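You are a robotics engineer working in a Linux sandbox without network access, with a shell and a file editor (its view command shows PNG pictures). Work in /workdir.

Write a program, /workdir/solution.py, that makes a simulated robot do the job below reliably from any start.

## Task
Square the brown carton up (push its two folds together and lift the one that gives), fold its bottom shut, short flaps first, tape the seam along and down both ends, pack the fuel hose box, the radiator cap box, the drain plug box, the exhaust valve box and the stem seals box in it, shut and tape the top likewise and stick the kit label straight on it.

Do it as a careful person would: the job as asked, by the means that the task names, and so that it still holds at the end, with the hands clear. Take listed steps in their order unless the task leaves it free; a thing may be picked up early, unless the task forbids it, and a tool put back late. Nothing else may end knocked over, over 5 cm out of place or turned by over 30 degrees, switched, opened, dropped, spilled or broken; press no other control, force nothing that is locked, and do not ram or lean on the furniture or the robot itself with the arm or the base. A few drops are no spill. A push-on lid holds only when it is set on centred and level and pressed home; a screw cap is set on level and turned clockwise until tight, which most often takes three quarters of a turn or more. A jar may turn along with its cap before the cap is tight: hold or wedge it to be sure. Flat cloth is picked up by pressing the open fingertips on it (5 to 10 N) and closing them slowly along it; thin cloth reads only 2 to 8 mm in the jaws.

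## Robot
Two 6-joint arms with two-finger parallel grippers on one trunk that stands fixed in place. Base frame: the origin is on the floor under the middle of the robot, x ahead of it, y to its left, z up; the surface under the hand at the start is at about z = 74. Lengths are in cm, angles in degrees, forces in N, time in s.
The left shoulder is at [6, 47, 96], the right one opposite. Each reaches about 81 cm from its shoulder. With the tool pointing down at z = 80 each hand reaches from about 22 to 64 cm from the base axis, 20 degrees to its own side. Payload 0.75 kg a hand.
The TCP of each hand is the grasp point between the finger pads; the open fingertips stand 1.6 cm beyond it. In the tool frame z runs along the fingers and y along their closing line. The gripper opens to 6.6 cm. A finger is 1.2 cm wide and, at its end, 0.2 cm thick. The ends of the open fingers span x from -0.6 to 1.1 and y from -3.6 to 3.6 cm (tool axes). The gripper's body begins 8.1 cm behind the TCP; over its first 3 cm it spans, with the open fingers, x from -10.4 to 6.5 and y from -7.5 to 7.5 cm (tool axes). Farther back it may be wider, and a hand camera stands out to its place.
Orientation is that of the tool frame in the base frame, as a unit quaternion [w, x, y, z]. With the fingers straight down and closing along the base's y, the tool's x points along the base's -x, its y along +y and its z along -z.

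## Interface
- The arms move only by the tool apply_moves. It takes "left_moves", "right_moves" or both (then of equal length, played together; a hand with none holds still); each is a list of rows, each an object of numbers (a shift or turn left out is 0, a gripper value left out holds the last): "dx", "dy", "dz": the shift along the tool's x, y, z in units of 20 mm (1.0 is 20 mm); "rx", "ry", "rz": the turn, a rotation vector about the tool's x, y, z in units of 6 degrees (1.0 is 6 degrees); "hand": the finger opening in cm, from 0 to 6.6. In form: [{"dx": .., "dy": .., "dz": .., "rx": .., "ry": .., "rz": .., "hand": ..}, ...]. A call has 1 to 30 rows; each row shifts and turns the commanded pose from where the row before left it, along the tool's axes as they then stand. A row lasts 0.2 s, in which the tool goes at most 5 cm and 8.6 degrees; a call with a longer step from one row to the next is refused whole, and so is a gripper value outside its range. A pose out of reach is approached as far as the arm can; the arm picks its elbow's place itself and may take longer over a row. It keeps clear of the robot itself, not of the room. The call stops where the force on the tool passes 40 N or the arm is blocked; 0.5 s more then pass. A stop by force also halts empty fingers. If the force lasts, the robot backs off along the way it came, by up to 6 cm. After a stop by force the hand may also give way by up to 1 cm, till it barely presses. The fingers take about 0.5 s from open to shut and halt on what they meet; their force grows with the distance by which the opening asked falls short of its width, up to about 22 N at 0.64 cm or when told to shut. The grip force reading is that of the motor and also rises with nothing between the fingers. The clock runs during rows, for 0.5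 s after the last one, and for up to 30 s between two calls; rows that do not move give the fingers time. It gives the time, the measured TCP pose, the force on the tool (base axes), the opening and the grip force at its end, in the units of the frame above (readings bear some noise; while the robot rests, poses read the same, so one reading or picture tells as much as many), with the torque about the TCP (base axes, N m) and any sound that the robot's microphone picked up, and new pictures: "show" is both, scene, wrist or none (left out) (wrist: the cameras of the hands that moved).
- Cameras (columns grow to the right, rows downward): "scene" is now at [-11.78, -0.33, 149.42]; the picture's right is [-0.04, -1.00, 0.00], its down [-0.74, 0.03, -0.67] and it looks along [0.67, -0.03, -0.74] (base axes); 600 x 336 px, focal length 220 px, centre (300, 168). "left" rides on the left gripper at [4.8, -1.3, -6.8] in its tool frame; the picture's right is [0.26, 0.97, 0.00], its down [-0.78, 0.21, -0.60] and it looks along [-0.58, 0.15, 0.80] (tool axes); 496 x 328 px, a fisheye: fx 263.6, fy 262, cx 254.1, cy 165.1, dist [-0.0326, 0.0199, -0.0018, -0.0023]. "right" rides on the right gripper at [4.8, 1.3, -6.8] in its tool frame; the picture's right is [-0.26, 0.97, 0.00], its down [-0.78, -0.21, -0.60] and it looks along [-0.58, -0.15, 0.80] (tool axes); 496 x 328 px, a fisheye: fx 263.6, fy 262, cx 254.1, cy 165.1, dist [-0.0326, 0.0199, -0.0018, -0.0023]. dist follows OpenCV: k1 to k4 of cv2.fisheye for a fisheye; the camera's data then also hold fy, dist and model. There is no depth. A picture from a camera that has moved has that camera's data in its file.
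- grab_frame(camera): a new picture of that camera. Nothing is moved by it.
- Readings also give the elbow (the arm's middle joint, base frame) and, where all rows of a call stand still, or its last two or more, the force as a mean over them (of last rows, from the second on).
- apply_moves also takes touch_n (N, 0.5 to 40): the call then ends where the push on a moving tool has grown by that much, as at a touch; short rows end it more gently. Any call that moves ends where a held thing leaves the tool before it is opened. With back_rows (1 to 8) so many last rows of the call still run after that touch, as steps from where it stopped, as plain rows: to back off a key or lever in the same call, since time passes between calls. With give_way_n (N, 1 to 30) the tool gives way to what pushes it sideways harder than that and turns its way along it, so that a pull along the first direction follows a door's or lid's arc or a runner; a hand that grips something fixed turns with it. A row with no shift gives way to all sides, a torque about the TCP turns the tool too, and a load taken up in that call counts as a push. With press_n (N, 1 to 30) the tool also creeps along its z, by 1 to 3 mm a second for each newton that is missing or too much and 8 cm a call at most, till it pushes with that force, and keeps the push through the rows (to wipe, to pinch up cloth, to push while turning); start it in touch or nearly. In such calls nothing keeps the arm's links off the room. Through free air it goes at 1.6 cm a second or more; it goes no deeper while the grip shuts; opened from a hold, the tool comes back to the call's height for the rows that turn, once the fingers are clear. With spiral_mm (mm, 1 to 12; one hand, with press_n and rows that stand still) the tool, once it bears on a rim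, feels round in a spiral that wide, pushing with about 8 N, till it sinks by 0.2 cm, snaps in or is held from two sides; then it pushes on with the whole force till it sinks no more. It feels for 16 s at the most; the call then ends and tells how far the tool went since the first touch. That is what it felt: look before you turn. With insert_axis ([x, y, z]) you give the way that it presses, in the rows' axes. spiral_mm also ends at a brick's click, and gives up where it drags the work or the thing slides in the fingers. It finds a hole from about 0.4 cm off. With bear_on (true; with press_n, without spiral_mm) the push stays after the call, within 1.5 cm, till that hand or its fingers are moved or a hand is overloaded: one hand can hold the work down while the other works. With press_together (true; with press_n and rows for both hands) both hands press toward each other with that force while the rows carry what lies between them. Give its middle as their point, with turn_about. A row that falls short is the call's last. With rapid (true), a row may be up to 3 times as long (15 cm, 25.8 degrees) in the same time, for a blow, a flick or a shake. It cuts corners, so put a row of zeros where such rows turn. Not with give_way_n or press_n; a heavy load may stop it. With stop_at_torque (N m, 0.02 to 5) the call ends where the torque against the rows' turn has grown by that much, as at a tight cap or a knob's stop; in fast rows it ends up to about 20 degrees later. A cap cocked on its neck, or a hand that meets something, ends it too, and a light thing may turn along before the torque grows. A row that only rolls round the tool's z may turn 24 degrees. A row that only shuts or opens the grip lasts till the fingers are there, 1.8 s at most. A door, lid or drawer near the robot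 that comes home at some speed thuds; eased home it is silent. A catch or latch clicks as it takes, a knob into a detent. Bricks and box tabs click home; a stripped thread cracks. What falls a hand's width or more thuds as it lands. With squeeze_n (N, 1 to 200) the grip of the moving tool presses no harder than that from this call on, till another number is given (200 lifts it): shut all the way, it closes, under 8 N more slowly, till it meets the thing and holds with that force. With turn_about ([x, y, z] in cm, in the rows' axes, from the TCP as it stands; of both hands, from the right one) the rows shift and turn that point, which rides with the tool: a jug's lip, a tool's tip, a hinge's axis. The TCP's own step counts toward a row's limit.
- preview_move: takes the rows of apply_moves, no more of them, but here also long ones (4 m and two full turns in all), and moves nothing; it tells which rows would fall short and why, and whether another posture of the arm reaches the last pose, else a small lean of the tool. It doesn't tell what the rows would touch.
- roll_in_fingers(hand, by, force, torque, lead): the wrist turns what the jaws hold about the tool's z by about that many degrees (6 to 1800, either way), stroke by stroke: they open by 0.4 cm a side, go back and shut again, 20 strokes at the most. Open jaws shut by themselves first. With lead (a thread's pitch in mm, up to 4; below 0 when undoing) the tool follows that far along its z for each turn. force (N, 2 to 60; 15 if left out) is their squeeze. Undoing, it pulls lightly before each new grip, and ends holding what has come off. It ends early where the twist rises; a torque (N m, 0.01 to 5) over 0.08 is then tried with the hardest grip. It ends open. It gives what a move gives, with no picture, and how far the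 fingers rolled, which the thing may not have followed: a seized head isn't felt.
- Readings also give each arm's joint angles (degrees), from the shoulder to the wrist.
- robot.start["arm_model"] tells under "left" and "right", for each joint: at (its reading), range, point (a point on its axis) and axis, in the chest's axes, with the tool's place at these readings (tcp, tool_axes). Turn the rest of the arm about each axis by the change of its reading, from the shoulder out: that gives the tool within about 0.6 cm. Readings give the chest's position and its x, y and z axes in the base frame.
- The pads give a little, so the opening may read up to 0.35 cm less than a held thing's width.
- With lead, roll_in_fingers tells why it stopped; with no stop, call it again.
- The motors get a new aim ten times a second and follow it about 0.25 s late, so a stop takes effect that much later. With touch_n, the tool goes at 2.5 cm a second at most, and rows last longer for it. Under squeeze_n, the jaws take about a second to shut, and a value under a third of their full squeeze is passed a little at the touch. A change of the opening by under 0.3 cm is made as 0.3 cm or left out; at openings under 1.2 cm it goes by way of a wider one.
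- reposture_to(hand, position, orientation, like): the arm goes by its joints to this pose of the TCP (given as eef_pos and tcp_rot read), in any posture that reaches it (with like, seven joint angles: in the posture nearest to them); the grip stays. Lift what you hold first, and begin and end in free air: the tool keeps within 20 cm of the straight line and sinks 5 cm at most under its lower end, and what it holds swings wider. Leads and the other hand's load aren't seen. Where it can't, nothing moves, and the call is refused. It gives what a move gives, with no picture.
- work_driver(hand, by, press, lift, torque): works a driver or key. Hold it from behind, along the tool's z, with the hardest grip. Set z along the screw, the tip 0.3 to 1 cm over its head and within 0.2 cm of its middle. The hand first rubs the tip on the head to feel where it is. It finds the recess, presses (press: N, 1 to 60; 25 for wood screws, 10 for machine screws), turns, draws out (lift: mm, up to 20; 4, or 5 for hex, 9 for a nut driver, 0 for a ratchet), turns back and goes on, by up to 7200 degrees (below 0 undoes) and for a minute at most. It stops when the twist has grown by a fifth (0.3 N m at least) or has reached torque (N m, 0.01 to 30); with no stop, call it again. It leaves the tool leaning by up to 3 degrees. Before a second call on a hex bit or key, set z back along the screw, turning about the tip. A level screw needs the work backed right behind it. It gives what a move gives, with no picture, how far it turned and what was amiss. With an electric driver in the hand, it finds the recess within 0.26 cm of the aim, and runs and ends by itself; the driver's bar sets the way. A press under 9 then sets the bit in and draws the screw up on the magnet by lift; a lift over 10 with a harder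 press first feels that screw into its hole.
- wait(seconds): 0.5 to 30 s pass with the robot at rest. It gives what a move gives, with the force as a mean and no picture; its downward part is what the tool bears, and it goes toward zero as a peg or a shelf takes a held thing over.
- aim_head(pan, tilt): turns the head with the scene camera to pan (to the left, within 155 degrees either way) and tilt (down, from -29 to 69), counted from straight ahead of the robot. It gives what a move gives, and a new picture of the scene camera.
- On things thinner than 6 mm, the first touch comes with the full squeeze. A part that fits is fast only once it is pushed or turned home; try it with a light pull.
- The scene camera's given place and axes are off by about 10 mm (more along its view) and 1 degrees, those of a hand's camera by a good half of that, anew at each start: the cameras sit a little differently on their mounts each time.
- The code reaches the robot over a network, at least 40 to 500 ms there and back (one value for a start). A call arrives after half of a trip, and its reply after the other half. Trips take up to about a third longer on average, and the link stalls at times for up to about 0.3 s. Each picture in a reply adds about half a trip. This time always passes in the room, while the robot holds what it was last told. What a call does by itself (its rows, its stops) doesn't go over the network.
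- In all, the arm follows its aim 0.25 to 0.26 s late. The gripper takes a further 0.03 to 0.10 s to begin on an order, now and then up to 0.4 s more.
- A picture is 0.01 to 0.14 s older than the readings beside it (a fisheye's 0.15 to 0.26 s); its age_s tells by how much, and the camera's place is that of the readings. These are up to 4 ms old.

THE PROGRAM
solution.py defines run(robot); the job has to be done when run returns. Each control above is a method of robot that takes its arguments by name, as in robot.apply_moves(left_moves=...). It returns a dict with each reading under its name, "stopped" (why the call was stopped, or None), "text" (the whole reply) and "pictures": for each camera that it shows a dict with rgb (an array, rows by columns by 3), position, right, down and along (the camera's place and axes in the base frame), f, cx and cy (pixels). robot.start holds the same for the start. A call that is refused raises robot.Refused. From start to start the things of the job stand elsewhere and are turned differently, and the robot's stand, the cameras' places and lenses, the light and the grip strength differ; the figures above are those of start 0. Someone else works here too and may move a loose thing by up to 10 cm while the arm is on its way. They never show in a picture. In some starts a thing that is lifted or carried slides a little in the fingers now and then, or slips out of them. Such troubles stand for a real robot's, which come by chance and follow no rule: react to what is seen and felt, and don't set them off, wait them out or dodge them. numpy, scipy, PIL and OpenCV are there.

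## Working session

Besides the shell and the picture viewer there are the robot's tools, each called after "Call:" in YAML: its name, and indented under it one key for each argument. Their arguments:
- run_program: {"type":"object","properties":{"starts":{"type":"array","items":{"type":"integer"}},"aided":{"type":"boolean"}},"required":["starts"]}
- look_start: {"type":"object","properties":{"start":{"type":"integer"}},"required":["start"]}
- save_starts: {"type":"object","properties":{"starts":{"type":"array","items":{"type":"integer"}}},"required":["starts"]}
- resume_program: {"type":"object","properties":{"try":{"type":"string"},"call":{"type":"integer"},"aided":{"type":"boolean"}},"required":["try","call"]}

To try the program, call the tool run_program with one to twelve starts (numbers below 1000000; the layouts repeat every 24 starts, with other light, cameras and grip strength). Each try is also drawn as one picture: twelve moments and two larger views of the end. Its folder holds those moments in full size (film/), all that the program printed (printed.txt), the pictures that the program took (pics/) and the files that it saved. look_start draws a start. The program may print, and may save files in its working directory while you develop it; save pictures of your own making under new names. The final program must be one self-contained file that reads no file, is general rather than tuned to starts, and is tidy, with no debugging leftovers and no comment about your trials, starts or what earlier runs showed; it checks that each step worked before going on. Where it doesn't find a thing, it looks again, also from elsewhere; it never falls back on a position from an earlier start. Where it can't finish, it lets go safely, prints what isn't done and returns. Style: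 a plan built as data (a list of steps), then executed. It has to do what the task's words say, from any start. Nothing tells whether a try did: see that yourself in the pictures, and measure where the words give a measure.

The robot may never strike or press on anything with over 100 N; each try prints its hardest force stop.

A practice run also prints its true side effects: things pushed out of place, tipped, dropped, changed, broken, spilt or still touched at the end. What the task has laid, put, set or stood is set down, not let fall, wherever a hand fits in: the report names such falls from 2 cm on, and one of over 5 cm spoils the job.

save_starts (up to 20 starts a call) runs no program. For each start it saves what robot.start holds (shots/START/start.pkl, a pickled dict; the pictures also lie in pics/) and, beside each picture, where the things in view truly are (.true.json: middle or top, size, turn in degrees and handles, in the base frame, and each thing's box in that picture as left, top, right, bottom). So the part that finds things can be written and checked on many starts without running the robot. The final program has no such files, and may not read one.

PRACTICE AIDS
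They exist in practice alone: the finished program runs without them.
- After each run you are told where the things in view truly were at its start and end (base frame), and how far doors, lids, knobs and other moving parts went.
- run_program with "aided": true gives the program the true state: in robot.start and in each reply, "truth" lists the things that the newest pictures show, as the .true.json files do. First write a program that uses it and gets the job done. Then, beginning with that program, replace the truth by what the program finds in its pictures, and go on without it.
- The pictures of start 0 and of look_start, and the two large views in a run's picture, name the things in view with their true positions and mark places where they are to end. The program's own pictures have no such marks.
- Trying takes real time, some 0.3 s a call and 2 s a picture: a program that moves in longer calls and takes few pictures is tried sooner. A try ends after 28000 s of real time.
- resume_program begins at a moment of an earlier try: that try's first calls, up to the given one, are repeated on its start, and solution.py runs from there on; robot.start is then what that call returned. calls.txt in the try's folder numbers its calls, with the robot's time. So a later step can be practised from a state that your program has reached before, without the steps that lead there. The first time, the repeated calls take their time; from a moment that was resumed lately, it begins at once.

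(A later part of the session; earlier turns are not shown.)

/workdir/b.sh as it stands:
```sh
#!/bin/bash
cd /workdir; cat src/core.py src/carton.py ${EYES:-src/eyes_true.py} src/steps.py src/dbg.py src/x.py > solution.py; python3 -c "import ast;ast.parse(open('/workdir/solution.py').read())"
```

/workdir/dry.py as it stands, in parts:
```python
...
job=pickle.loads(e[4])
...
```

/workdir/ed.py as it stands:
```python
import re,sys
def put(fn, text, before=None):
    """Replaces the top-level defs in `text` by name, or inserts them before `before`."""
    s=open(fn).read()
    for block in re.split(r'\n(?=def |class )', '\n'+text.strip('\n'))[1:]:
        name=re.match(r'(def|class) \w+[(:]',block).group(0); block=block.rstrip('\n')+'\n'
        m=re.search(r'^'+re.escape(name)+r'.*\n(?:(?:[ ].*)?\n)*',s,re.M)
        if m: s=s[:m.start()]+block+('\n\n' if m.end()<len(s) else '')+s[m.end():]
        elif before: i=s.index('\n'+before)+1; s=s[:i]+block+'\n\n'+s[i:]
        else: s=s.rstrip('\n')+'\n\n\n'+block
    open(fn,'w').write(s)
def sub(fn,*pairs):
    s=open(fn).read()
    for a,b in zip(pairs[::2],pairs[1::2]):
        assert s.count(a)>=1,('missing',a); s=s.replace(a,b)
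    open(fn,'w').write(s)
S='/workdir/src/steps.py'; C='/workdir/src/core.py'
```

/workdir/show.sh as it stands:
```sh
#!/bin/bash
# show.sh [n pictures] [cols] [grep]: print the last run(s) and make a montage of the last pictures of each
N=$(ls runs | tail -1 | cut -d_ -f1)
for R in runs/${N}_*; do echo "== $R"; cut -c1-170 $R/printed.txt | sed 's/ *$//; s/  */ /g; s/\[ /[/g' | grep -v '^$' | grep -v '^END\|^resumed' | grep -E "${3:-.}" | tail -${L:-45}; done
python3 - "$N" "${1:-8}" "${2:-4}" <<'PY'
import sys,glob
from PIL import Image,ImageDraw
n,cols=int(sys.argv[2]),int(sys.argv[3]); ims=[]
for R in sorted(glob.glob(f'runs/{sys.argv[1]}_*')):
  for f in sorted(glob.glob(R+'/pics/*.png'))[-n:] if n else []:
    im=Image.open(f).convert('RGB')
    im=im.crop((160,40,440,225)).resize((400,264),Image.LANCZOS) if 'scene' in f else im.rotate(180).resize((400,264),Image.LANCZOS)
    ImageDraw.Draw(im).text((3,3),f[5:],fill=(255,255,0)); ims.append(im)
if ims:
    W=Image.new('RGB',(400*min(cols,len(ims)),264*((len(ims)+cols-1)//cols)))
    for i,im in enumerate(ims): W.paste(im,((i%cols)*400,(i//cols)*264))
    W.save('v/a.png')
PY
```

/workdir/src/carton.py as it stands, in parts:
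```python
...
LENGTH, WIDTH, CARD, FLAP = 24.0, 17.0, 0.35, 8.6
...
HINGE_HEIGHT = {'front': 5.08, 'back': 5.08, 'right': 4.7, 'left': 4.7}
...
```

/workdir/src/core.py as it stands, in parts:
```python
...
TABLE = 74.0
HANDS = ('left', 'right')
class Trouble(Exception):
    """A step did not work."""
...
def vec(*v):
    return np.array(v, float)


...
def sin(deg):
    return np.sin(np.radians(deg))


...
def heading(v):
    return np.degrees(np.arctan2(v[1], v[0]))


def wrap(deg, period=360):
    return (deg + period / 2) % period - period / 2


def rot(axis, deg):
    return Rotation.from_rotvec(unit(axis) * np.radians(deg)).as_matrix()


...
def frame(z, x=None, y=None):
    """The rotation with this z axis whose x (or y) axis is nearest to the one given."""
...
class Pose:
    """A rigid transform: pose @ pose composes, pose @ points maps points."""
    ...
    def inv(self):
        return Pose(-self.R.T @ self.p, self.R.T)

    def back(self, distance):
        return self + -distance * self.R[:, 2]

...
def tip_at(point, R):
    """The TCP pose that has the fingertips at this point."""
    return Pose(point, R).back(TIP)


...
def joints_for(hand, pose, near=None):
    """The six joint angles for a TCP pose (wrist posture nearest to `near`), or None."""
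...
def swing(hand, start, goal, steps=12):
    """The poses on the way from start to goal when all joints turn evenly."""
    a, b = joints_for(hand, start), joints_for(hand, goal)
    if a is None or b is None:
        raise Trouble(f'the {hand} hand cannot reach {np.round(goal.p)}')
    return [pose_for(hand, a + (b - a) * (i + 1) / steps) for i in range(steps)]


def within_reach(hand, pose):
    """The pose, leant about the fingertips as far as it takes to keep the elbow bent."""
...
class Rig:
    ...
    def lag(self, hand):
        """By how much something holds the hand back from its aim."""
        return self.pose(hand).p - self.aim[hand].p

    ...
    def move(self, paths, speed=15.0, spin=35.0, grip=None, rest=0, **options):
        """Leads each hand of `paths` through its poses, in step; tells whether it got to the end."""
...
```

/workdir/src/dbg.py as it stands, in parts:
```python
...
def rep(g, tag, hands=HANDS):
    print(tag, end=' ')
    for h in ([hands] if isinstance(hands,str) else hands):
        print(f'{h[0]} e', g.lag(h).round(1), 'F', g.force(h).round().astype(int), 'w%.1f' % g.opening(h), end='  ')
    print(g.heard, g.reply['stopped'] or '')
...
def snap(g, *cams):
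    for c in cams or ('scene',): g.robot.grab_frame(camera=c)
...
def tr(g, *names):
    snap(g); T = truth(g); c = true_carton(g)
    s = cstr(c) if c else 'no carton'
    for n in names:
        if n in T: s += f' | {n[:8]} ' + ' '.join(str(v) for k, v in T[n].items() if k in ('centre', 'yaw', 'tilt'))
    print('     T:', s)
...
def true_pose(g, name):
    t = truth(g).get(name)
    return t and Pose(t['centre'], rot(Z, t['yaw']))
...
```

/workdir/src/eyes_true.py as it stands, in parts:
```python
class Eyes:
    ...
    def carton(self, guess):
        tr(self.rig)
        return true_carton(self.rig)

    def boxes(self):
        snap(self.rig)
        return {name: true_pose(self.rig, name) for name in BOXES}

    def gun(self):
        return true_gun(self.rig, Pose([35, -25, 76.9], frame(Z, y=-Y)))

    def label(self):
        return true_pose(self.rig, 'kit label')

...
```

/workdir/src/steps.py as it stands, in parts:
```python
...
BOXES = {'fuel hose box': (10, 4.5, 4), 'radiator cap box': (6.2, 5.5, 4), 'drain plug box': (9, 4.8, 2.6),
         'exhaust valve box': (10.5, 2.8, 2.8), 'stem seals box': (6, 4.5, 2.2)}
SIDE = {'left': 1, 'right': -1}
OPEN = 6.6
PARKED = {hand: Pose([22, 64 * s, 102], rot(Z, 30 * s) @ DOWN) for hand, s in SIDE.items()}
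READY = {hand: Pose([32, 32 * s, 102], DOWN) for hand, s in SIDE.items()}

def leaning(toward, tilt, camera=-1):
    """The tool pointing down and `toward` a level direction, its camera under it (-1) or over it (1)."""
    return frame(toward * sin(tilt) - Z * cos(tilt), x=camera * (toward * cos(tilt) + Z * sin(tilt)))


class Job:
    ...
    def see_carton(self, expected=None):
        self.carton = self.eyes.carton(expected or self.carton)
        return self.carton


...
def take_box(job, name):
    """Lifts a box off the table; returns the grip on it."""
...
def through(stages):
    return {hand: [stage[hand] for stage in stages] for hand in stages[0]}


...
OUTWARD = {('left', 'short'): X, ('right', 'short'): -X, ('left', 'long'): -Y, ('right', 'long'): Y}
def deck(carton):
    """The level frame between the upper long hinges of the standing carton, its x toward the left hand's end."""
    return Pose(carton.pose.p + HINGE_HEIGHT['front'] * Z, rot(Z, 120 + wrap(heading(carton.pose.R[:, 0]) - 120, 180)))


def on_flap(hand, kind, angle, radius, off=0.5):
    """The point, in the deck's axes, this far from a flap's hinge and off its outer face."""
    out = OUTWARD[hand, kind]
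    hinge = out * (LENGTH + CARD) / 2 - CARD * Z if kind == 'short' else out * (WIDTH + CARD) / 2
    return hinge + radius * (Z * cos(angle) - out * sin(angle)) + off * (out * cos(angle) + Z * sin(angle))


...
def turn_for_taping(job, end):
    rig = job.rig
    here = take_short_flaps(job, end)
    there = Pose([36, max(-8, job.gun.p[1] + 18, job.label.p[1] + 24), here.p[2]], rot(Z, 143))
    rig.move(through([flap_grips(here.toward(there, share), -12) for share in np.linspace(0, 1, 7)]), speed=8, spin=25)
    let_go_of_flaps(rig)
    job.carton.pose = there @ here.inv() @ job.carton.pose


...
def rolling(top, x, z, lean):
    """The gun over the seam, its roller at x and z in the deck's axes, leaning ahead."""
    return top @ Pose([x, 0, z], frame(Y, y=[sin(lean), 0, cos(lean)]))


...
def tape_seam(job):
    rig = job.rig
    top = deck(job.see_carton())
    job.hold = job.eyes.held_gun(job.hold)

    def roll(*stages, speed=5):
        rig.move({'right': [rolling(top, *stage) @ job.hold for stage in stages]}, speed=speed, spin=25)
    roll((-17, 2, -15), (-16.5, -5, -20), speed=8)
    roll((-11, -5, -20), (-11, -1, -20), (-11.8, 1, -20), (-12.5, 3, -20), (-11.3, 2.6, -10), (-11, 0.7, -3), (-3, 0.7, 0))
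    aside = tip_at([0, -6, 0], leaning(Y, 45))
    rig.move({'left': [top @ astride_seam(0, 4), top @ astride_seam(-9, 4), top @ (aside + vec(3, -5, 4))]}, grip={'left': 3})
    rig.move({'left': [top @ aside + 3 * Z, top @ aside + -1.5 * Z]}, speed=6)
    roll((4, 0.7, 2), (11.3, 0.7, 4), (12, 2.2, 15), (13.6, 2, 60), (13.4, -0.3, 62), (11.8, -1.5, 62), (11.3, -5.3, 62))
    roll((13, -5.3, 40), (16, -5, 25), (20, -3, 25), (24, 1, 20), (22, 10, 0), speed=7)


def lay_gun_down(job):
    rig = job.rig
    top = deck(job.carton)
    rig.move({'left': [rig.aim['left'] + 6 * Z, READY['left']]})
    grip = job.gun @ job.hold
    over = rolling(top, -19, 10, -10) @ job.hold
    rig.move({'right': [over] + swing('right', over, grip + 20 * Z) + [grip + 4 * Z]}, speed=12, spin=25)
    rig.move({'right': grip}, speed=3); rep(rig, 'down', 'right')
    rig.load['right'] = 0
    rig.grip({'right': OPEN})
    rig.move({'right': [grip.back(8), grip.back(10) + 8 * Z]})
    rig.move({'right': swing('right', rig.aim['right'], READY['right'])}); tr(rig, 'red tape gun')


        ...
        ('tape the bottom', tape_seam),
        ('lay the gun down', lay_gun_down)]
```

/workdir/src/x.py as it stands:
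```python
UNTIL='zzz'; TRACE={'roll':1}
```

Call:
resume_program:
  try: "067_start6"
  call: 122
  aided: true

```text
start 6: the program ran to its end; ended at 309 s after 55 calls; force stops 0; side effects: none; picture: runs/068_start6/film.png
truly, at the start (base frame, cm): brown carton middle [43.5, -1.5, 74.2], turned -90.0 degrees; fuel hose box middle [44.0, 20.5, 76.0], turned -93.0 degrees; brown carton inside top [39.0, -1.5, 82.8], turned -90.0 degrees; radiator cap box middle [34.8, 38.8, 76.0], turned -96.0 degrees; drain plug box middle [62.0, 18.9, 75.3], turned -63.0 degrees; exhaust valve box middle [52.5, 25.9, 75.4], turned 75.0 degrees; stem seals box middle [42.1, 39.4, 75.1], turned 74.0 degrees; kit label middle [58.5, -50.5, 81.5], turned -90.0 degrees; brown carton back bottom flap middle [34.1, -18.5, 75.2], turned to 0.0 degrees (shut 90.0, open 0.0); brown carton front bottom flap middle [34.1, -1.5, 74.2], turned to 0.0 degrees (shut 90.0, open 0.0); brown carton back wall middle [43.5, -18.5, 75.2], turned to 178.0 degrees (shut 90.0, open 0.0); brown carton left bottom flap middle [34.5, 2.0, 74.9], turned to 0.0 degrees (shut 90.0, open 0.0); brown carton left wall middle [43.5, 2.0, 74.9], turned to 2.0 degrees (shut 90.0, open 0.0); brown carton back top flap middle [52.9, -18.5, 75.2], turned to 0.0 degrees (shut 90.0, open 0.0); brown carton front top flap middle [52.9, -1.5, 74.2], turned to 0.0 degrees (shut 90.0, open 0.0); brown carton left top flap middle [52.5, 2.0, 74.9], turned to 0.0 degrees (shut 90.0, open 0.0)
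truly, at the end (base frame, cm): brown carton middle [31.3, -16.1, 87.6], turned -30.0 degrees; fuel hose box middle [33.9, 52.2, 76.0], turned -90.0 degrees; brown carton inside top [35.7, -8.7, 92.1], turned -30.0 degrees; radiator cap box middle [34.8, 38.8, 76.0], turned -96.0 degrees; drain plug box middle [60.0, 48.6, 75.3], turned -89.0 degrees; exhaust valve box middle [47.8, 56.1, 75.4], turned -178.0 degrees; stem seals box middle [42.1, 39.4, 75.1], turned 74.0 degrees; kit label middle [58.5, -50.5, 81.5], turned -90.0 degrees; brown carton front bottom flap middle [33.5, -12.4, 92.7], turned to 90.5 degrees (shut 90.0, open 0.0); brown carton right bottom flap middle [42.8, -12.7, 91.9], turned to 95.7 degrees (shut 90.0, open 0.0); brown carton right wall middle [46.5, -15.0, 87.6], turned to 88.0 degrees (shut 90.0, open 0.0); brown carton front top flap middle [31.4, -16.0, 78.3], turned to 2.2 degrees (shut 90.0, open 0.0); red tape gun middle [36.7, -48.5, 76.9], turned 89.0 degrees; brown carton left bottom flap middle [29.1, -4.9, 91.7], turned to 98.3 degrees (shut 90.0, open 0.0); brown carton back bottom flap middle [38.4, -5.2, 92.7], turned to 90.4 degrees (shut 90.0, open 0.0); brown carton right top flap middle [46.4, -15.0, 78.7], turned to 0.4 degrees (shut 90.0, open 0.0)
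truly, parts that move: brown carton back bottom flap turns from 90 (shut) to 0 (open) degrees: 0 at the start, -1.5 to 90.5 on the way, 90.4 at the end; brown carton front bottom flap turns from 90 (shut) to 0 (open) degrees: 0 at the start, -1.4 to 90.6 on the way, 90.5 at the end; brown carton back wall turns from 90 (shut) to 0 (open) degrees: 178 at the start, 90.3 to 178 on the way, 92 at the end; brown carton left bottom flap turns from 90 (shut) to 0 (open) degrees: 0 at the start, -10.6 to 167.4 on the way, 98.3 at the end; brown carton left wall turns from 90 (shut) to 0 (open) degrees: 2 at the start, 2 to 89.7 on the way, 88 at the end; brown carton back top flap turns from 90 (shut) to 0 (open) degrees: 0 at the start, -0.1 to 2.4 on the way, 1 at the end; brown carton front top flap turns from 90 (shut) to 0 (open) degrees: 0 at the start, -0.7 to 5 on the way, 2.2 at the end; brown carton left top flap turns from 90 (shut) to 0 (open) degrees: 0 at the start, -0.5 to 0 on the way, -0.5 at the end
```

```bash
cd /workdir; ./show.sh 3 3
```

```text
== runs/068_start6
 T: p [35.9 -8.7 87.6] yaw 149 tilt 180 sq 88 B[f85 r96 b90 l98] T[f5]
hold [3. 17.2 0.1] [2.9 1.9 -0.7]
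#126 r[-0. -0.1 -0.5] roller [-16.9 0.2 1.6] lean -15 c [35.9 -8.7] 88 B[f85 r96 b90 l98] T[f5]
#128 r[-0.2 -0. -0.3] roller [-16.2 -0.4 -4.8] lean -21 c [35.9 -8.7] 88 B[f85 r96 b90 l98] T[f5]
#130 r[0.7 -1.1 -0.2] roller [-13.8 0.3 -5.8] lean -15 c [35.9 -8.7] 88 B[f85 r96 b90 l98] T[]
#132 r[0.9 -0.7 -0.1] heard: rip roller [-13.7 -0. -1.7] lean -14 c [35.9 -8.7] 88 B[f85 r96 b90 l98] T[f5]
#134 r[0.3 -0.2 0.3] roller [-13. -0.3 1. ] lean -17 c [35.9 -8.7] 88 B[f84 r96 b90 l98] T[f5]
#136 r[0.1 0. 0.1] roller [-13. -0.2 2.9] lean -18 c [35.9 -8.7] 88 B[f84 r96 b90 l98] T[f5]
#138 r[-0. -0.1 -0.2] roller [-11.3 -0.1 2.2] lean -10 c [35.9 -8.6] 88 B[f85 r96 b90 l98] T[f5]
#140 r[-0.2 -0.1 1. ] heard: rip roller [-10.7 -0.1 1.4] lean -4 c [35.9 -8.6] 88 B[f90 r96 b90 l98] T[f5]
#142 r[-0.1 -0.2 1.3] heard: rip, rip roller [-3.1 -0.1 1.3] lean -1 c [35.9 -8.6] 88 B[f90 r96 b90 l98] T[f5]
#146 r[-0. -0.2 1.5] heard: rip roller [3.8 -0.2 1.3] lean 1 c [35.9 -8.9] 88 B[f90 r96 b90 l98] T[]
#148 r[0.2 0.1 1.7] heard: rip, rip roller [11. -0.5 1.4] lean 2 c [36. -8.8] 88 B[f90 r96 b90 l98] T[]
#150 r[-0.1 0.2 0.5] roller [11.5 0.5 1.5] lean 14 c [36. -8.7] 88 B[f90 r96 b90 l98] T[]
#152 r[-0. 0.1 0.4] roller [11.4 1.2 1.3] lean 60 c [36.1 -8.6] 88 B[f90 r96 b90 l98] T[]
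#154 r[-0.1 0.2 1. ] heard: rip roller [10.1 1.1 1.4] lean 69 c [36.1 -8.6] 88 B[f90 r96 b90 l98] T[]
#156 r[-0.1 0. 1.3] roller [7.8 1.4 1.3] lean 72 c [36.1 -8.6] 88 B[f90 r96 b90 l98] T[]
#158 r[-0.1 0.4 1.6] roller [6.1 3.7 1.8] lean 85 c [36.1 -8.6] 88 B[f90 r96 b90 l98] T[]
#160 r[0.3 0.1 2.8] roller [5.2 4.1 1.7] lean 65 c [36. -8.7] 88 B[f90 r96 b90 l98] T[]
#162 r[0.7 -0.2 3.2] roller [5.9 4.6 1.8] lean 55 c [35.9 -8.9] 88 B[f90 r96 b90 l98] T[]
#164 r[0.4 0.2 1.6] roller [11.1 5. 1.9] lean 53 c [35.9 -8.9] 88 B[f90 r96 b90 l98] T[]
#166 r[-0.2 0.2 0.2] heard: snap roller [23.7 3.4 -0.5] lean 17 c [36. -8.8] 88 B[f90 r96 b90 l98] T[]
#168 r[-0.1 0.1 0.2] roller [22.4 2.9 8.9] lean -3 c [36. -8.8] 88 B[f90 r96 b90 l98] T[]
@168 t279 tape the bottom
down r e [0. -0.2 -0.1] F [-2 2 -1] w2.2
 T: p [36. -8.8 87.6] yaw 149 tilt 180 sq 88 B[f90 r96 b90 l98] T[f2] | red tape [36.7, -48.5, 76.9] 89.0 0
@177 t309 lay the gun down
```

View /workdir/v/a.png

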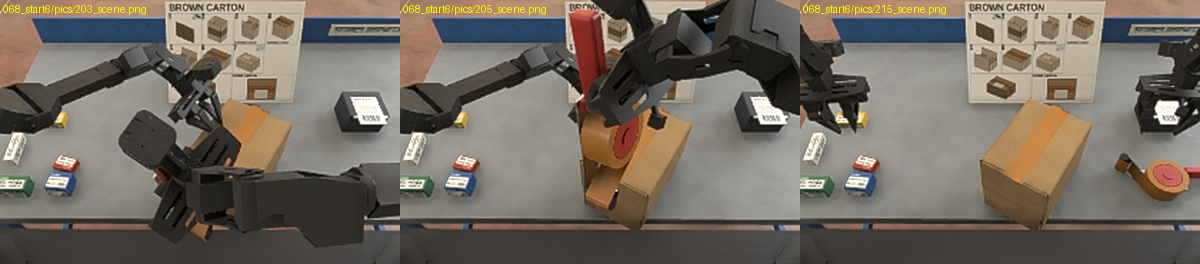

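```bash
cd /workdir; python3 - <<'E'
from ed import *
sub(S,"roll((4, 0.7, 2), (11.3, 0.7, 4), (12, 2.2, 15), (13.6, 2, 60), (13.4, -0.3, 62), (11.8, -1.5, 62), (11.3, -5.3, 62))",
"roll((11.5, 0.7, 3), (13, 1.5, 3), (16, 2.2, 10), (16, 1.5, 58), (15.5, -1.2, 58), (12, -1.2, 58), (11.6, -5.3, 58))")
E
./b.sh; ./dry.py 067 122
```

```text
dry ok
```

Call:
resume_program:
  try: "067_start6"
  call: 122
  aided: true

```text
start 6: the program ran to its end; ended at 310 s after 55 calls; force stops 0; side effects: none; picture: runs/069_start6/film.png
truly, at the start (base frame, cm): brown carton middle [43.5, -1.5, 74.2], turned -90.0 degrees; fuel hose box middle [44.0, 20.5, 76.0], turned -93.0 degrees; brown carton inside top [39.0, -1.5, 82.8], turned -90.0 degrees; radiator cap box middle [34.8, 38.8, 76.0], turned -96.0 degrees; drain plug box middle [62.0, 18.9, 75.3], turned -63.0 degrees; exhaust valve box middle [52.5, 25.9, 75.4], turned 75.0 degrees; stem seals box middle [42.1, 39.4, 75.1], turned 74.0 degrees; kit label middle [58.5, -50.5, 81.5], turned -90.0 degrees; brown carton back bottom flap middle [34.1, -18.5, 75.2], turned to 0.0 degrees (shut 90.0, open 0.0); brown carton front bottom flap middle [34.1, -1.5, 74.2], turned to 0.0 degrees (shut 90.0, open 0.0); brown carton back wall middle [43.5, -18.5, 75.2], turned to 178.0 degrees (shut 90.0, open 0.0); brown carton left bottom flap middle [34.5, 2.0, 74.9], turned to 0.0 degrees (shut 90.0, open 0.0); brown carton left wall middle [43.5, 2.0, 74.9], turned to 2.0 degrees (shut 90.0, open 0.0); brown carton back top flap middle [52.9, -18.5, 75.2], turned to 0.0 degrees (shut 90.0, open 0.0); brown carton front top flap middle [52.9, -1.5, 74.2], turned to 0.0 degrees (shut 90.0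, open 0.0); brown carton left top flap middle [52.5, 2.0, 74.9], turned to 0.0 degrees (shut 90.0, open 0.0)
truly, at the end (base frame, cm): brown carton middle [34.1, -17.6, 87.6], turned -26.0 degrees; fuel hose box middle [33.9, 52.2, 76.0], turned -90.0 degrees; brown carton inside top [37.9, -9.8, 92.1], turned -26.0 degrees; radiator cap box middle [34.8, 38.8, 76.0], turned -96.0 degrees; drain plug box middle [60.0, 48.6, 75.3], turned -89.0 degrees; exhaust valve box middle [47.8, 56.1, 75.4], turned -178.0 degrees; stem seals box middle [42.1, 39.4, 75.1], turned 74.0 degrees; kit label middle [58.5, -50.5, 81.5], turned -90.0 degrees; brown carton front bottom flap middle [36.0, -13.7, 92.7], turned to 90.4 degrees (shut 90.0, open 0.0); brown carton left bottom flap middle [31.0, -6.5, 91.7], turned to 98.2 degrees (shut 90.0, open 0.0); brown carton front top flap middle [34.1, -17.5, 78.3], turned to 0.9 degrees (shut 90.0, open 0.0); brown carton back bottom flap middle [40.4, -6.1, 92.7], turned to 90.4 degrees (shut 90.0, open 0.0); red tape gun middle [36.4, -48.9, 76.9], turned 91.0 degrees; brown carton left wall middle [27.3, -4.5, 87.6], turned to 88.0 degrees (shut 90.0, open 0.0); brown carton back wall middle [42.3, -2.3, 87.6], turned to 92.0 degrees (shut 90.0, open 0.0); brown carton left top flap middle [27.2, -4.5, 78.7], turned to -0.5 degrees (shut 90.0, open 0.0)
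truly, parts that move: brown carton back bottom flap turns from 90 (shut) to 0 (open) degrees: 0 at the start, 0 to 90.4 on the way, 90.4 at the end; brown carton front bottom flap turns from 90 (shut) to 0 (open) degrees: 0 at the start, 0 to 90.5 on the way, 90.4 at the end; brown carton back wall turns from 90 (shut) to 0 (open) degrees: 178 at the start, 92 to 178 on the way, 92 at the end; brown carton left bottom flap turns from 90 (shut) to 0 (open) degrees: 0 at the start, 0 to 98.3 on the way, 98.2 at the end; brown carton left wall turns from 90 (shut) to 0 (open) degrees: 2 at the start, 2 to 88 on the way, 88 at the end; brown carton back top flap turns from 90 (shut) to 0 (open) degrees: 0 at the start, 0 to 0 on the way, 0 at the end; brown carton front top flap turns from 90 (shut) to 0 (open) degrees: 0 at the start, 0 to 0.9 on the way, 0.9 at the end; brown carton left top flap turns from 90 (shut) to 0 (open) degrees: 0 at the start, -0.5 to 0 on the way, -0.5 at the end
```

```bash
cd /workdir; L=17 ./show.sh 3 3
```

```text
== runs/069_start6
#142 r[-0.1 -0.2 1.3] heard: rip, rip roller [-3. 0.1 1.3] lean -1 c [35.9 -8.6] 88 B[f90 r96 b90 l98] T[]
#146 r[0.2 0.1 1.7] heard: rip, rip, rip roller [11.1 -0.6 1.4] lean 1 c [36.1 -8.7] 88 B[f90 r96 b90 l98] T[]
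#148 r[-0. 0.1 0.3] roller [12.8 0.2 0.8] lean 1 c [36.1 -8.7] 88 B[f90 r96 b90 l98] T[]
#150 r[-0. 0.1 0.3] roller [15.7 0.7 1.3] lean 8 c [36.1 -8.7] 88 B[f90 r96 b90 l98] T[]
#152 r[-0.2 0. -0.1] roller [14.3 1.4 -0. ] lean 56 c [36.1 -8.7] 88 B[f90 r96 b90 l98] T[]
#154 r[-0.3 -0.1 -0.4] roller [13.8 1.5 -2.9] lean 56 c [36.1 -8.7] 88 B[f90 r96 b90 l98] T[]
#156 r[-0.9 0.1 -0.5] heard: rip roller [13.8 0.5 -3.6] lean 54 c [38.1 -9.9] 88 B[f90 r96 b90 l98] T[]
#158 r[-1.2 0.2 -0.2] heard: rip roller [13.8 0.6 -7.4] lean 53 c [38.2 -9.9] 88 B[f90 r96 b90 l98] T[]
#160 r[-0.5 0.1 -0.2] roller [14.7 0.2 -7. ] lean 37 c [38.2 -9.9] 88 B[f90 r96 b90 l98] T[]
#162 r[-0. -0.1 -0.4] roller [17.7 -0.4 -6.8] lean 21 c [38.2 -9.9] 88 B[f90 r96 b90 l98] T[]
#164 r[-0.1 0.1 0.1] roller [22.1 -1. -4.4] lean 21 c [38.2 -9.9] 88 B[f90 r96 b90 l98] T[]
#166 r[-0.1 0.1 0. ] heard: snap roller [26.2 -1.2 -0.4] lean 16 c [38.2 -9.9] 88 B[f90 r96 b90 l98] T[]
#168 r[-0. 0.1 0.1] roller [24.8 -1.3 9.1] lean -3 c [38.2 -9.9] 88 B[f90 r96 b90 l98] T[]
@168 t280 tape the bottom
down r e [0.1 -0.2 -0.1] F [-2 2 -2] w2.2
 T: p [38.2 -9.9 87.6] yaw 154 tilt 180 sq 88 B[f90 r96 b90 l98] T[] | red tape [36.4, -48.9, 76.9] 91.0 0
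@177 t310 lay the gun down
```

View /workdir/v/a.png

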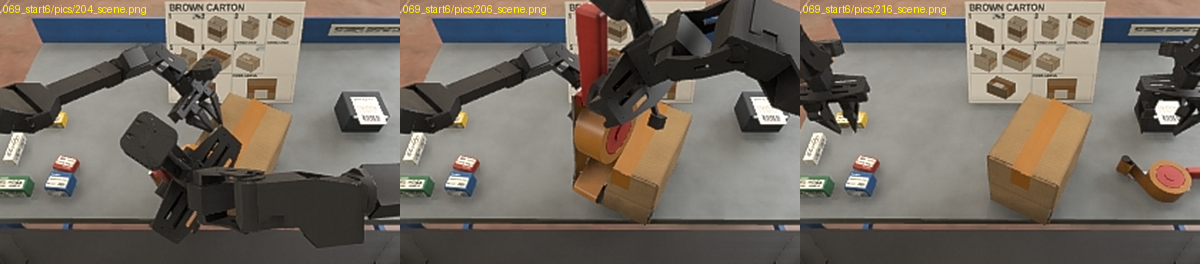

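```bash
cd /workdir; python3 - <<'E'
from ed import *
sub(S,"there = Pose([36, max(-8, job.gun.p[1] + 18, job.label.p[1] + 24), here.p[2]], rot(Z, 143))","there = BENCH + (here.p[2] - TABLE) * Z",
"READY = {","BENCH = Pose([36, -1, TABLE], rot(Z, 150))\nREADY = {",
"        ('lay the gun down', lay_gun_down)]","""        ('lay the gun down', lay_gun_down),
        ('turn the carton over', turn_over),
        ('spread the long top flaps', spread_flaps, 'long'),
        ('spread the short top flaps', spread_flaps, 'short'),
        *[(f'pack the {name}', pack, name) for name in PACKING]]""")
put(S,'''
def on_spit(axle, depth, roll):
    """The hands on the long walls: the left one's open fingertips roll the carton, the right one's are its pivot."""
    reach = WIDTH / 2 + CARD - depth
    return {'left': axle @ tip_at(-reach * Y, rot(Y, roll) @ leaning(Y, 70 + abs(roll) / 4, camera=1)),
            'right': axle @ tip_at(reach * Y, rot(Y, -45) @ leaning(-Y, 62))}


def turn_over(job):
    rig = job.rig
    here = deck(job.see_carton()) + -6.8 * Z
    there = BENCH + 8.2 * Z
    apart = on_spit(here, -3, 0)
    rig.move({hand: swing(hand, rig.aim[hand], apart[hand].back(3) + 8 * Z) + [apart[hand]] for hand in HANDS}, grip={'left': OPEN, 'right': 0})
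    rig.move(on_spit(here, 1.5, 0), speed=5); rep(rig, 'pinch'); tr(rig)
    rig.move(through([on_spit(here + 8 * Z, 1.5, 0), on_spit(there + 12 * Z, 1.5, 0)]), speed=8); rep(rig, 'up'); tr(rig)
    for part in ((15, 30, 45, 60), (75, 90, 105, 120), (135, 150, 165, 180)):
        rig.move(through([on_spit(there + 12 * Z, 1.5, ROLL * roll) for roll in part])); rep(rig, 'roll'); tr(rig)
    rig.move(on_spit(there, 1.5, ROLL * 180), speed=6); rep(rig, 'down'); tr(rig)
    rig.move(on_spit(there, -3, ROLL * 180), speed=4)
    rig.move({hand: swing(hand, rig.aim[hand].back(5), READY[hand] + 4 * Z) for hand in HANDS}, grip=dict.fromkeys(HANDS, OPEN))
    job.carton.pose = BENCH @ Pose((2 * HINGE_HEIGHT['front'] + CARD) * Z) @ Pose(-2 * HINGE_HEIGHT['front'] * Z, rot(Y, 180)) @ deck(job.carton).inv() @ job.carton.pose
    job.see_carton()


def spreading(hand, kind, angle, off):
    """The open jaws astride a flap, the inner finger this far off its inner face."""
    out = OUTWARD[hand, kind]
    R = rot(X, -15) @ frame(-Z, x=Y) if kind == 'short' else frame(-Z - 0.25 * out, x=X)
    return tip_at(on_flap(hand, kind, angle, 6.3, -off) + OPEN / 2 * R[:, 1] * np.sign(R[:, 1] @ out), R)


def spread_flaps(job, kind):
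    rig = job.rig
    top = deck(job.see_carton())
    rig.move({hand: [rig.aim[hand] + 0 * Z, top @ spreading(hand, kind, 0, 3) + 7 * Z] for hand in HANDS}, grip=dict.fromkeys(HANDS, OPEN))
    rig.move({hand: [top @ spreading(hand, kind, *stage) for stage in [(0, 3), (0, 0), (-25, 0), (-50, 0), (-70, 0)]] for hand in HANDS}, speed=8); rep(rig, 'out'); tr(rig)
    rig.move({hand: [top @ spreading(hand, kind, -30, 2), top @ spreading(hand, kind, -10, 2) + 7 * Z] for hand in HANDS})
    job.see_carton()


def pack(job, name):
    rig = job.rig
    x, floor, lean = PACKING[name]
    job.boxes = {other: pose for other, pose in job.eyes.boxes().items() if other in job.boxes}
    top = deck(job.see_carton())
    grip = take_box(job, name)
    del job.boxes[name]
    length, width, height = BOXES[name]
    turn = rot(Z, 90 * np.sign(grip.R[0, 0]))
    at = top @ Pose([x, 1.5, floor + height / 2 + width / 2 * sin(lean) - 9.4], rot(Y, lean) @ turn) @ grip
    over = at + (top.p[2] + 16 - at.p[2]) * Z
    rig.move({'left': [rig.aim['left'] + 14 * Z] + swing('left', rig.aim['left'] + 14 * Z, over)}); snap(rig, 'left')
    rig.move({'left': at + 3 * Z}, speed=10)
    rig.move({'left': at}, speed=4); rep(rig, 'set', 'left'); snap(rig, 'left'); print(top.inv() @ true_pose(rig, name).p + vec(0, 0, 9.4 - height / 2))
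    rig.grip({'left': min(OPEN, width + 1)})
    rig.move({'left': [at.back(4), over]}, speed=10); snap(rig, 'left'); print(top.inv() @ true_pose(rig, name).p + vec(0, 0, 9.4 - height / 2))
    rig.move({'left': swing('left', over, READY['left'])})
''', before='PLAN = ')
sub(S,"SIDE = {","""PACKING = {'drain plug box': (7.3, 0, 12), 'exhaust valve box': (-3.4, 0, 3), 'fuel hose box': (1.5, 0, 0),
           'radiator cap box': (7.5, 2.6, 6), 'stem seals box': (1.0, 4, 0)}
ROLL = 1
SIDE = {""")
E
echo "UNTIL='zzz'" > src/x.py; ./b.sh; ./dry.py 061 88; sed -i 's/^ROLL = 1/ROLL = -1/' src/steps.py; ./b.sh; ./dry.py 061 88 | tail -5
```

```text
   lean ('right', 24) fold_short_flaps:622
   lean ('right', 14) fold_short_flaps:623
   lean ('right', 20) fold_short_flaps:628
fold the short bottom flaps 4 left fold_short_flaps:622 [90.0, 0.0, 118.0, -52.0, 60.0, 171.0]
DRY FAIL lay the gun down the right hand cannot reach [ 37. -53.  97.] ["lay_gun_down:748 rig.move({'right': [over] + swing('right', over, grip + 20 * Z) + [gri"]
   lean ('right', 24) fold_short_flaps:622
   lean ('right', 14) fold_short_flaps:623
   lean ('right', 20) fold_short_flaps:628
fold the short bottom flaps 4 left fold_short_flaps:622 [90.0, 0.0, 118.0, -52.0, 60.0, 171.0]
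DRY FAIL lay the gun down the right hand cannot reach [ 37. -53.  97.] ["lay_gun_down:748 rig.move({'right': [over] + swing('right', over, grip + 20 * Z) + [gri"]
```

```bash
cd /workdir; python3 - <<'E'
from ed import *
sub(S,"there = BENCH + (here.p[2] - TABLE) * Z","job.bench = Pose([36, max(-5, job.gun.p[1] + 18, job.label.p[1] + 22), TABLE], rot(Z, 145))\n    there = job.bench + (here.p[2] - TABLE) * Z",
"BENCH = Pose([36, -1, TABLE], rot(Z, 150))\n","","BENCH","job.bench","over = rolling(top, -19, 10, -10) @ job.hold","over = rolling(top, -5, 8, 0) @ job.hold + -12 * Y")
E
./b.sh; ./dry.py 061 88; sed -i 's/^ROLL = -1/ROLL = 1/' src/steps.py; ./b.sh; ./dry.py 061 88 | tail -n +4
```

```text
   lean ('right', 14) fold_short_flaps:621
   lean ('right', 4) fold_short_flaps:622
   lean ('right', 10) fold_short_flaps:627
fold the short bottom flaps 10 left fold_short_flaps:621 [87.0, 3.0, 115.0, -53.0, 55.0, 165.0]
DRY FAIL turn the carton over the left hand cannot reach [41.  2. 94.] [ 31.4  46.8  75.7  88.5  83.  177.4] ['turn_over:772 rig.move(through([on_spit(there + 12 * Z, 1.5, ROLL * roll) for roll i']
fold the short bottom flaps 10 left fold_short_flaps:621 [87.0, 3.0, 115.0, -53.0, 55.0, 165.0]
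turn the carton over 9 left turn_over:772 [32.0, 61.0, 45.0, 80.0, 100.0, -53.0]
DRY FAIL pack the drain plug box the drain plug box could not be picked up ['pack:801 grip = take_box(job, name)', "take_box:447 raise Trouble(f'the {name} could not be picked up')"]
```

Call:
resume_program:
  try: "061_start6"
  call: 88
  aided: true

```text
start 6: the program ran to its end; ended at 328 s after 70 calls; force stops 0; side effects: none; picture: runs/070_start6/film.png
truly, at the start (base frame, cm): brown carton middle [43.5, -1.5, 74.2], turned -90.0 degrees; fuel hose box middle [44.0, 20.5, 76.0], turned -93.0 degrees; brown carton inside top [39.0, -1.5, 82.8], turned -90.0 degrees; radiator cap box middle [34.8, 38.8, 76.0], turned -96.0 degrees; drain plug box middle [62.0, 18.9, 75.3], turned -63.0 degrees; exhaust valve box middle [52.5, 25.9, 75.4], turned 75.0 degrees; stem seals box middle [42.1, 39.4, 75.1], turned 74.0 degrees; kit label middle [58.5, -50.5, 81.5], turned -90.0 degrees; brown carton back bottom flap middle [34.1, -18.5, 75.2], turned to 0.0 degrees (shut 90.0, open 0.0); brown carton front bottom flap middle [34.1, -1.5, 74.2], turned to 0.0 degrees (shut 90.0, open 0.0); brown carton back wall middle [43.5, -18.5, 75.2], turned to 178.0 degrees (shut 90.0, open 0.0); brown carton left bottom flap middle [34.5, 2.0, 74.9], turned to 0.0 degrees (shut 90.0, open 0.0); brown carton left wall middle [43.5, 2.0, 74.9], turned to 2.0 degrees (shut 90.0, open 0.0); brown carton back top flap middle [52.9, -18.5, 75.2], turned to 0.0 degrees (shut 90.0, open 0.0); brown carton front top flap middle [52.9, -1.5, 74.2], turned to 0.0 degrees (shut 90.0, open 0.0); brown carton left top flap middle [52.5, 2.0, 74.9], turned to 0.0 degrees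 (shut 90.0, open 0.0)
truly, at the end (base frame, cm): brown carton middle [31.5, -11.6, 86.4], turned 60.0 degrees; fuel hose box middle [33.9, 52.2, 76.0], turned -90.0 degrees; brown carton inside top [32.0, -1.9, 86.2], turned 60.0 degrees; radiator cap box middle [34.8, 38.8, 76.0], turned -96.0 degrees; drain plug box middle [60.0, 48.6, 75.3], turned -89.0 degrees; exhaust valve box middle [47.8, 56.1, 75.4], turned -178.0 degrees; stem seals box middle [42.1, 39.4, 75.1], turned 74.0 degrees; kit label middle [58.5, -50.5, 81.5], turned -90.0 degrees; brown carton front top flap middle [39.6, -16.4, 86.4], turned to -0.7 degrees (shut 90.0, open 0.0); brown carton right top flap middle [43.8, -8.4, 98.5], turned to 0.4 degrees (shut 90.0, open 0.0); brown carton right wall middle [36.0, -3.9, 98.5], turned to 88.8 degrees (shut 90.0, open 0.0); brown carton right bottom flap middle [32.5, -1.9, 94.3], turned to 98.0 degrees (shut 90.0, open 0.0); red tape gun middle [36.3, -49.0, 76.9], turned 89.0 degrees; brown carton front bottom flap middle [29.4, -5.4, 86.3], turned to 90.5 degrees (shut 90.0, open 0.0); brown carton back bottom flap middle [33.7, 2.2, 86.4], turned to 90.6 degrees (shut 90.0, open 0.0); brown carton back wall middle [40.3, 3.4, 86.3], turned to 91.2 degrees (shut 90.0, open 0.0)
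truly, parts that move: brown carton back bottom flap turns from 90 (shut) to 0 (open) degrees: 0 at the start, -1.5 to 90.7 on the way, 90.6 at the end; brown carton front bottom flap turns from 90 (shut) to 0 (open) degrees: 0 at the start, -1.4 to 90.7 on the way, 90.5 at the end; brown carton back wall turns from 90 (shut) to 0 (open) degrees: 178 at the start, 90.1 to 178 on the way, 91.2 at the end; brown carton left bottom flap turns from 90 (shut) to 0 (open) degrees: 0 at the start, -10.6 to 168.4 on the way, 95.5 at the end; brown carton left wall turns from 90 (shut) to 0 (open) degrees: 2 at the start, 2 to 89.9 on the way, 88.8 at the end; brown carton back top flap turns from 90 (shut) to 0 (open) degrees: 0 at the start, -4.4 to 1.6 on the way, 0.4 at the end; brown carton front top flap turns from 90 (shut) to 0 (open) degrees: 0 at the start, -0.7 to 6.4 on the way, -0.7 at the end; brown carton left top flap turns from 90 (shut) to 0 (open) degrees: 0 at the start, -0.5 to 0.2 on the way, 0.2 at the end
```

```bash
cd /workdir; L=70 ./show.sh 8 4
```

```text
== runs/070_start6
 T: p [35.3 0.8 87.6] yaw 93 tilt 180 sq 88 B[r-4 l-2] T[]
flaps l e [-0.1 0. 0.1] F [0 2 2] w0.3 r e [-0.1 0.1 -0.2] F [2 1 6] w0.3
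@94 t170 turn it for taping
 T: p [36.3 -5.2 87.6] yaw 146 tilt 180 sq 88 B[r-4 l-3] T[]
 lean ('right', 16) fold_short_flaps:621
 lean ('right', 6) fold_short_flaps:622
 !! stop at call 99 row 1 (left hand): the held thing left the tool; the commanded p
pinch l e [-0.1 -0.2 0.5] F [-1 -3 8] w1.2 r e [0.6 -0.4 0.4] F [5 -1 5] w1.2
 T: p [36.6 -5.7 87.7] yaw 145 tilt 180 sq 88 B[r164 l168] T[]
 lean ('right', 12) fold_short_flaps:627
 T: p [36.2 -5.2 87.6] yaw 145 tilt 180 sq 88 B[r109 l109] T[]
@106 t184 fold the short bottom flaps
 T: p [36.2 -5.2 87.6] yaw 145 tilt 180 sq 88 B[r109 l109] T[]
fold l e [0.1 -0.5 2.8] F [2 0 17] w2.9 r e [0.2 0.4 2.1] F [0 0 15] w2.9
 T: p [35.8 -5.7 87.6] yaw 153 tilt 180 sq 89 B[f91 r96 b90 l98] T[]
hold l e [0.1 -0.2 2.7] F [-8 10 26] w6.6 r e [0.2 0.4 2.1] F [-2 -6 18] w2.9
 T: p [35.5 -6.4 87.6] yaw 153 tilt 180 sq 89 B[f85 r100 b91 l98] T[f6 b-4]
@115 t208 fold the long bottom flaps
gun r e [-0.1 0.1 0. ] F [-3 0 6] w2.2
@122 t232 take the tape gun
 T: p [35.5 -6.4 87.6] yaw 153 tilt 180 sq 89 B[f85 r100 b91 l98] T[f6]
hold [3.1 17.1 0. ] [1.8 3.2 -2.1]
@132 t267 tape the bottom
down r e [-0. -0. -0.1] F [-3 1 1] w2.2
 T: p [37.7 -7.9 87.6] yaw 158 tilt 180 sq 89 B[f90 r100 b91 l98] T[] | red tape [36.3, -49.0, 76.9] 89.0 0
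@140 t296 lay the gun down
 T: p [37.7 -7.9 87.6] yaw 158 tilt 180 sq 89 B[f90 r100 b91 l98] T[]
pinch l e [2.2 2.1 -0.3] F [1 24 2] w6.6 r e [0.2 -0.9 0. ] F [-11 -24 8] w0.0
 T: p [37.8 -6.9 87.6] yaw 163 tilt 180 sq 89 B[f90 r100 b91 l98] T[]
up l e [2.8 2.4 -0.4] F [2 23 0] w6.6 r e [-0.1 -0.5 -0.8] F [-6 -18 -3] w0.0
 T: p [36. -3.2 94.7] yaw 152 tilt 178 sq 89 B[f90 r100 b91 l98] T[]
roll l e [2.9 2.1 0.3] F [5 18 2] w6.6 r e [-0.5 -0.2 -0.7] F [-7 -15 -4] w0.0
 T: p [36.5 -3.4 93.2] yaw 150 tilt 136 sq 89 B[f90 r100 b91 l98] T[]
roll l e [2.9 2.5 0.6] F [1 20 4] w6.6 r e [-0.4 -0.2 -0.8] F [-6 -12 -5] w0.0
 T: p [38.2 -4.5 92.2] yaw -43 tilt 76 sq 89 B[f90 r99 b91 l96] T[]
roll l e [2.5 2.4 -1. ] F [18 10 -4] w6.6 r e [-0.2 -0.4 -0.8] F [-6 -12 -2] w0.0
 T: p [37.4 -4.3 91.5] yaw -65 tilt 81 sq 89 B[f90 r98 b91] T[]
down l e [2.3 2.2 -0.3] F [1 17 1] w6.6 r e [-0.6 -0.5 -0.7] F [-10 -15 5] w0.0
 T: p [36.9 -3.7 86.4] yaw -118 tilt 90 sq 89 B[f90 b91 l96] T[]
 T: p [35.9 -4.1 86.4] yaw -121 tilt 90 sq 89 B[f90 r98 b91] T[]
@157 t327 turn the carton over
 T: p [35.9 -4.1 86.4] yaw -121 tilt 90 sq 89 B[f90 r98 b91] T[]
 lean ('right', 4) spread_flaps:790
TROUBLE the left hand cannot reach [44. -9. 105.] ['spread_flaps:790', '_traced:940', '_traced2:946', 'move:261', 'in_step:183', 'swing:155']
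```

View /workdir/v/a.png

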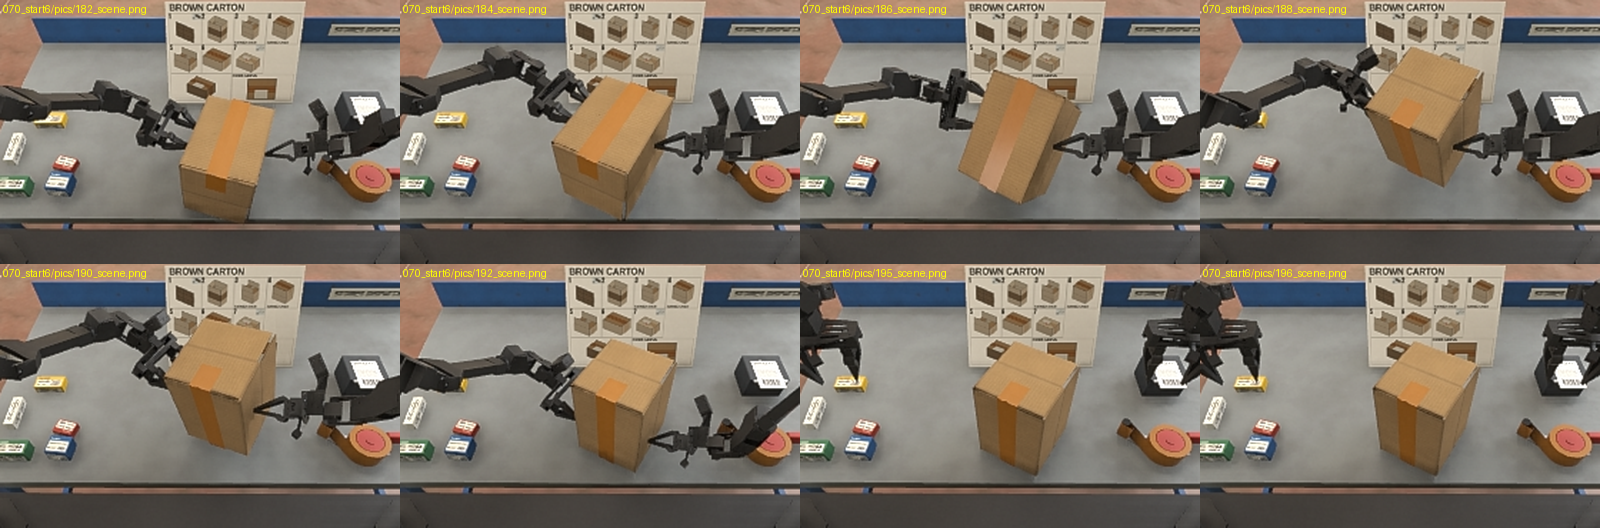

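```bash
cd /workdir; python3 - <<'E'
from ed import *
sub(S,"ROLL = 1\n","")
put(S,'''
def on_spit(axle, depth, roll):
    """The hands on the long walls: the left one's open fingertips roll the carton, the right one's are its pivot."""
    reach = WIDTH / 2 + CARD - depth
    tilt = np.interp(roll, (0, 90, 120, 210), (70, 80, 100, 118))
    return {'left': axle @ tip_at(-reach * Y, rot(Y, roll) @ leaning(Y, tilt, camera=1)),
            'right': axle @ tip_at(reach * Y, rot(Y, -45) @ leaning(-Y, 62))}


def turn_over(job):
    """Two quarter turns, each pinched so far off the middle that the carton's weight helps."""
    rig = job.rig
    for _ in range(6):
        pose = job.see_carton().pose
        if pose.R[2, 2] > 0.7:
            return rig.move({hand: swing(hand, rig.aim[hand], READY[hand]) for hand in HANDS})
        roll, offset, height = (0, vec(5, 0, -1), LENGTH / 2) if pose.R[2, 2] < -0.7 else (120, vec(-1, 0, -3), HINGE_HEIGHT['front'])
        here = Pose(pose.p, rot(Z, 145 + wrap(heading(pose.R[:, 1]) - 55, 180))) @ Pose(offset)
        there = job.bench @ Pose(rot(Y, 90) @ offset + (height + CARD) * Z)
        apart = on_spit(here, -3, roll)
        rig.move({hand: swing(hand, rig.aim[hand], apart[hand].back(3) + 6 * Z) + [apart[hand]] for hand in HANDS}, grip={'left': OPEN, 'right': 0})
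        depth = 0.8
        for _ in range(4):
            rig.move(on_spit(here, depth, roll), speed=5); rep(rig, 'pinch')
            strain = (rig.lag('right') - rig.lag('left')) @ here.R[:, 1]
            if strain > 2:
                break
            depth += (2.6 - strain) / 2
        aloft = Pose([*there.p[:2], max(here.p[2], there.p[2]) + 7.5], there.R)
        rig.move(through([on_spit(here + 3 * Z, depth, roll)] + [on_spit(aloft, depth, roll + more) for more in (15, 30, 45, 60, 75, 90)]), speed=10); rep(rig, 'roll'); tr(rig)
        rig.move(on_spit(there, depth, roll + 90), speed=6); rep(rig, 'down'); tr(rig)
        rig.move(on_spit(there, -3, roll + 90), speed=4)
        rig.move({hand: rig.aim[hand].back(4) + 7 * Z for hand in HANDS})
        job.carton.pose = there @ Pose(R=rot(Y, 90)) @ here.inv() @ pose
    raise Trouble('the carton could not be turned over')
''')
E
./b.sh; ./dry.py 070 140
```

```text
DRY FAIL turn the carton over the left hand cannot reach [44.  5. 81.] [ 27.3  68.1  64.6  91.6  88.3 -42.7] ['turn_over:785 rig.move(on_spit(there, -3, roll + 90), speed=4)']
```

```bash
cd /workdir; python3 - <<'E'
from ed import *
sub(S,"(70, 80, 100, 118)","(70, 80, 104, 130)")
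E
./b.sh; ./dry.py 070 140
```

```text
DRY FAIL turn the carton over the left hand cannot reach [44.  5. 81.] [ 27.3  68.1  64.6  91.6  88.3 -42.7] ['turn_over:785 rig.move(on_spit(there, -3, roll + 90), speed=4)']
```

```bash
cd /workdir; python3 - <<'E'
from ed import *
sub(S,"(70, 80, 104, 130)","(66, 78, 102, 124)","vec(5, 0, -1)","vec(-4, 0, -1)")
E
./b.sh; ./dry.py 070 140
```

```text
DRY FAIL turn the carton over the left hand cannot reach [47.  7. 90.] ['turn_over:774 rig.move({hand: swing(hand, rig.aim[hand], apart[hand].back(3) + 6 * Z']
```

```bash
cd /workdir; python3 - <<'E'
from ed import *
sub(C,"a, b = joints_for(hand, start), joints_for(hand, goal)","a, b = (joints_for(hand, within_reach(hand, pose)) for pose in (start, goal))")
E
./b.sh; ./dry.py 070 140
```

```text
   lean ('left', 4) turn_over:774
DRY FAIL turn the carton over the left hand cannot reach [47.  7. 91.] [ 24.4  69.2  37.4  80.  103.2 -46.1] ['turn_over:774 rig.move({hand: swing(hand, rig.aim[hand], apart[hand].back(3) + 6 * Z']
```

```bash
cd /workdir; python3 - <<'E'
from ed import *
sub(S,"tilt = np.interp(roll, (0, 90, 120, 210), (66, 78, 102, 124))","tilt = np.interp(roll, (-80, -30, 10, 60), (85, 54, 58, 62))",
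"leaning(Y, tilt, camera=1)","leaning(Y, tilt)","(0, vec(-4, 0, -1), LENGTH / 2)","(10, vec(4.5, 0, -1), LENGTH / 2)","(120, vec(-1, 0, -3)","(60, vec(1, 0, -3)",
"rot(Y, 90) @ offset","rot(Y, -90) @ offset","roll + more","roll - more","roll + 90","roll - 90","Pose(R=rot(Y, 90))","Pose(R=rot(Y, -90))")
E
./b.sh; ./dry.py 070 140
```

```text
   lean ('left', 6) turn_over:783
DRY FAIL turn the carton over the left hand cannot reach [36.  0. 90.] [ 39.7  36.2  97.3  95.2  57.9 175.7] ['turn_over:783 rig.move(through([on_spit(here + 3 * Z, depth, roll)] + [on_spit(aloft']
```

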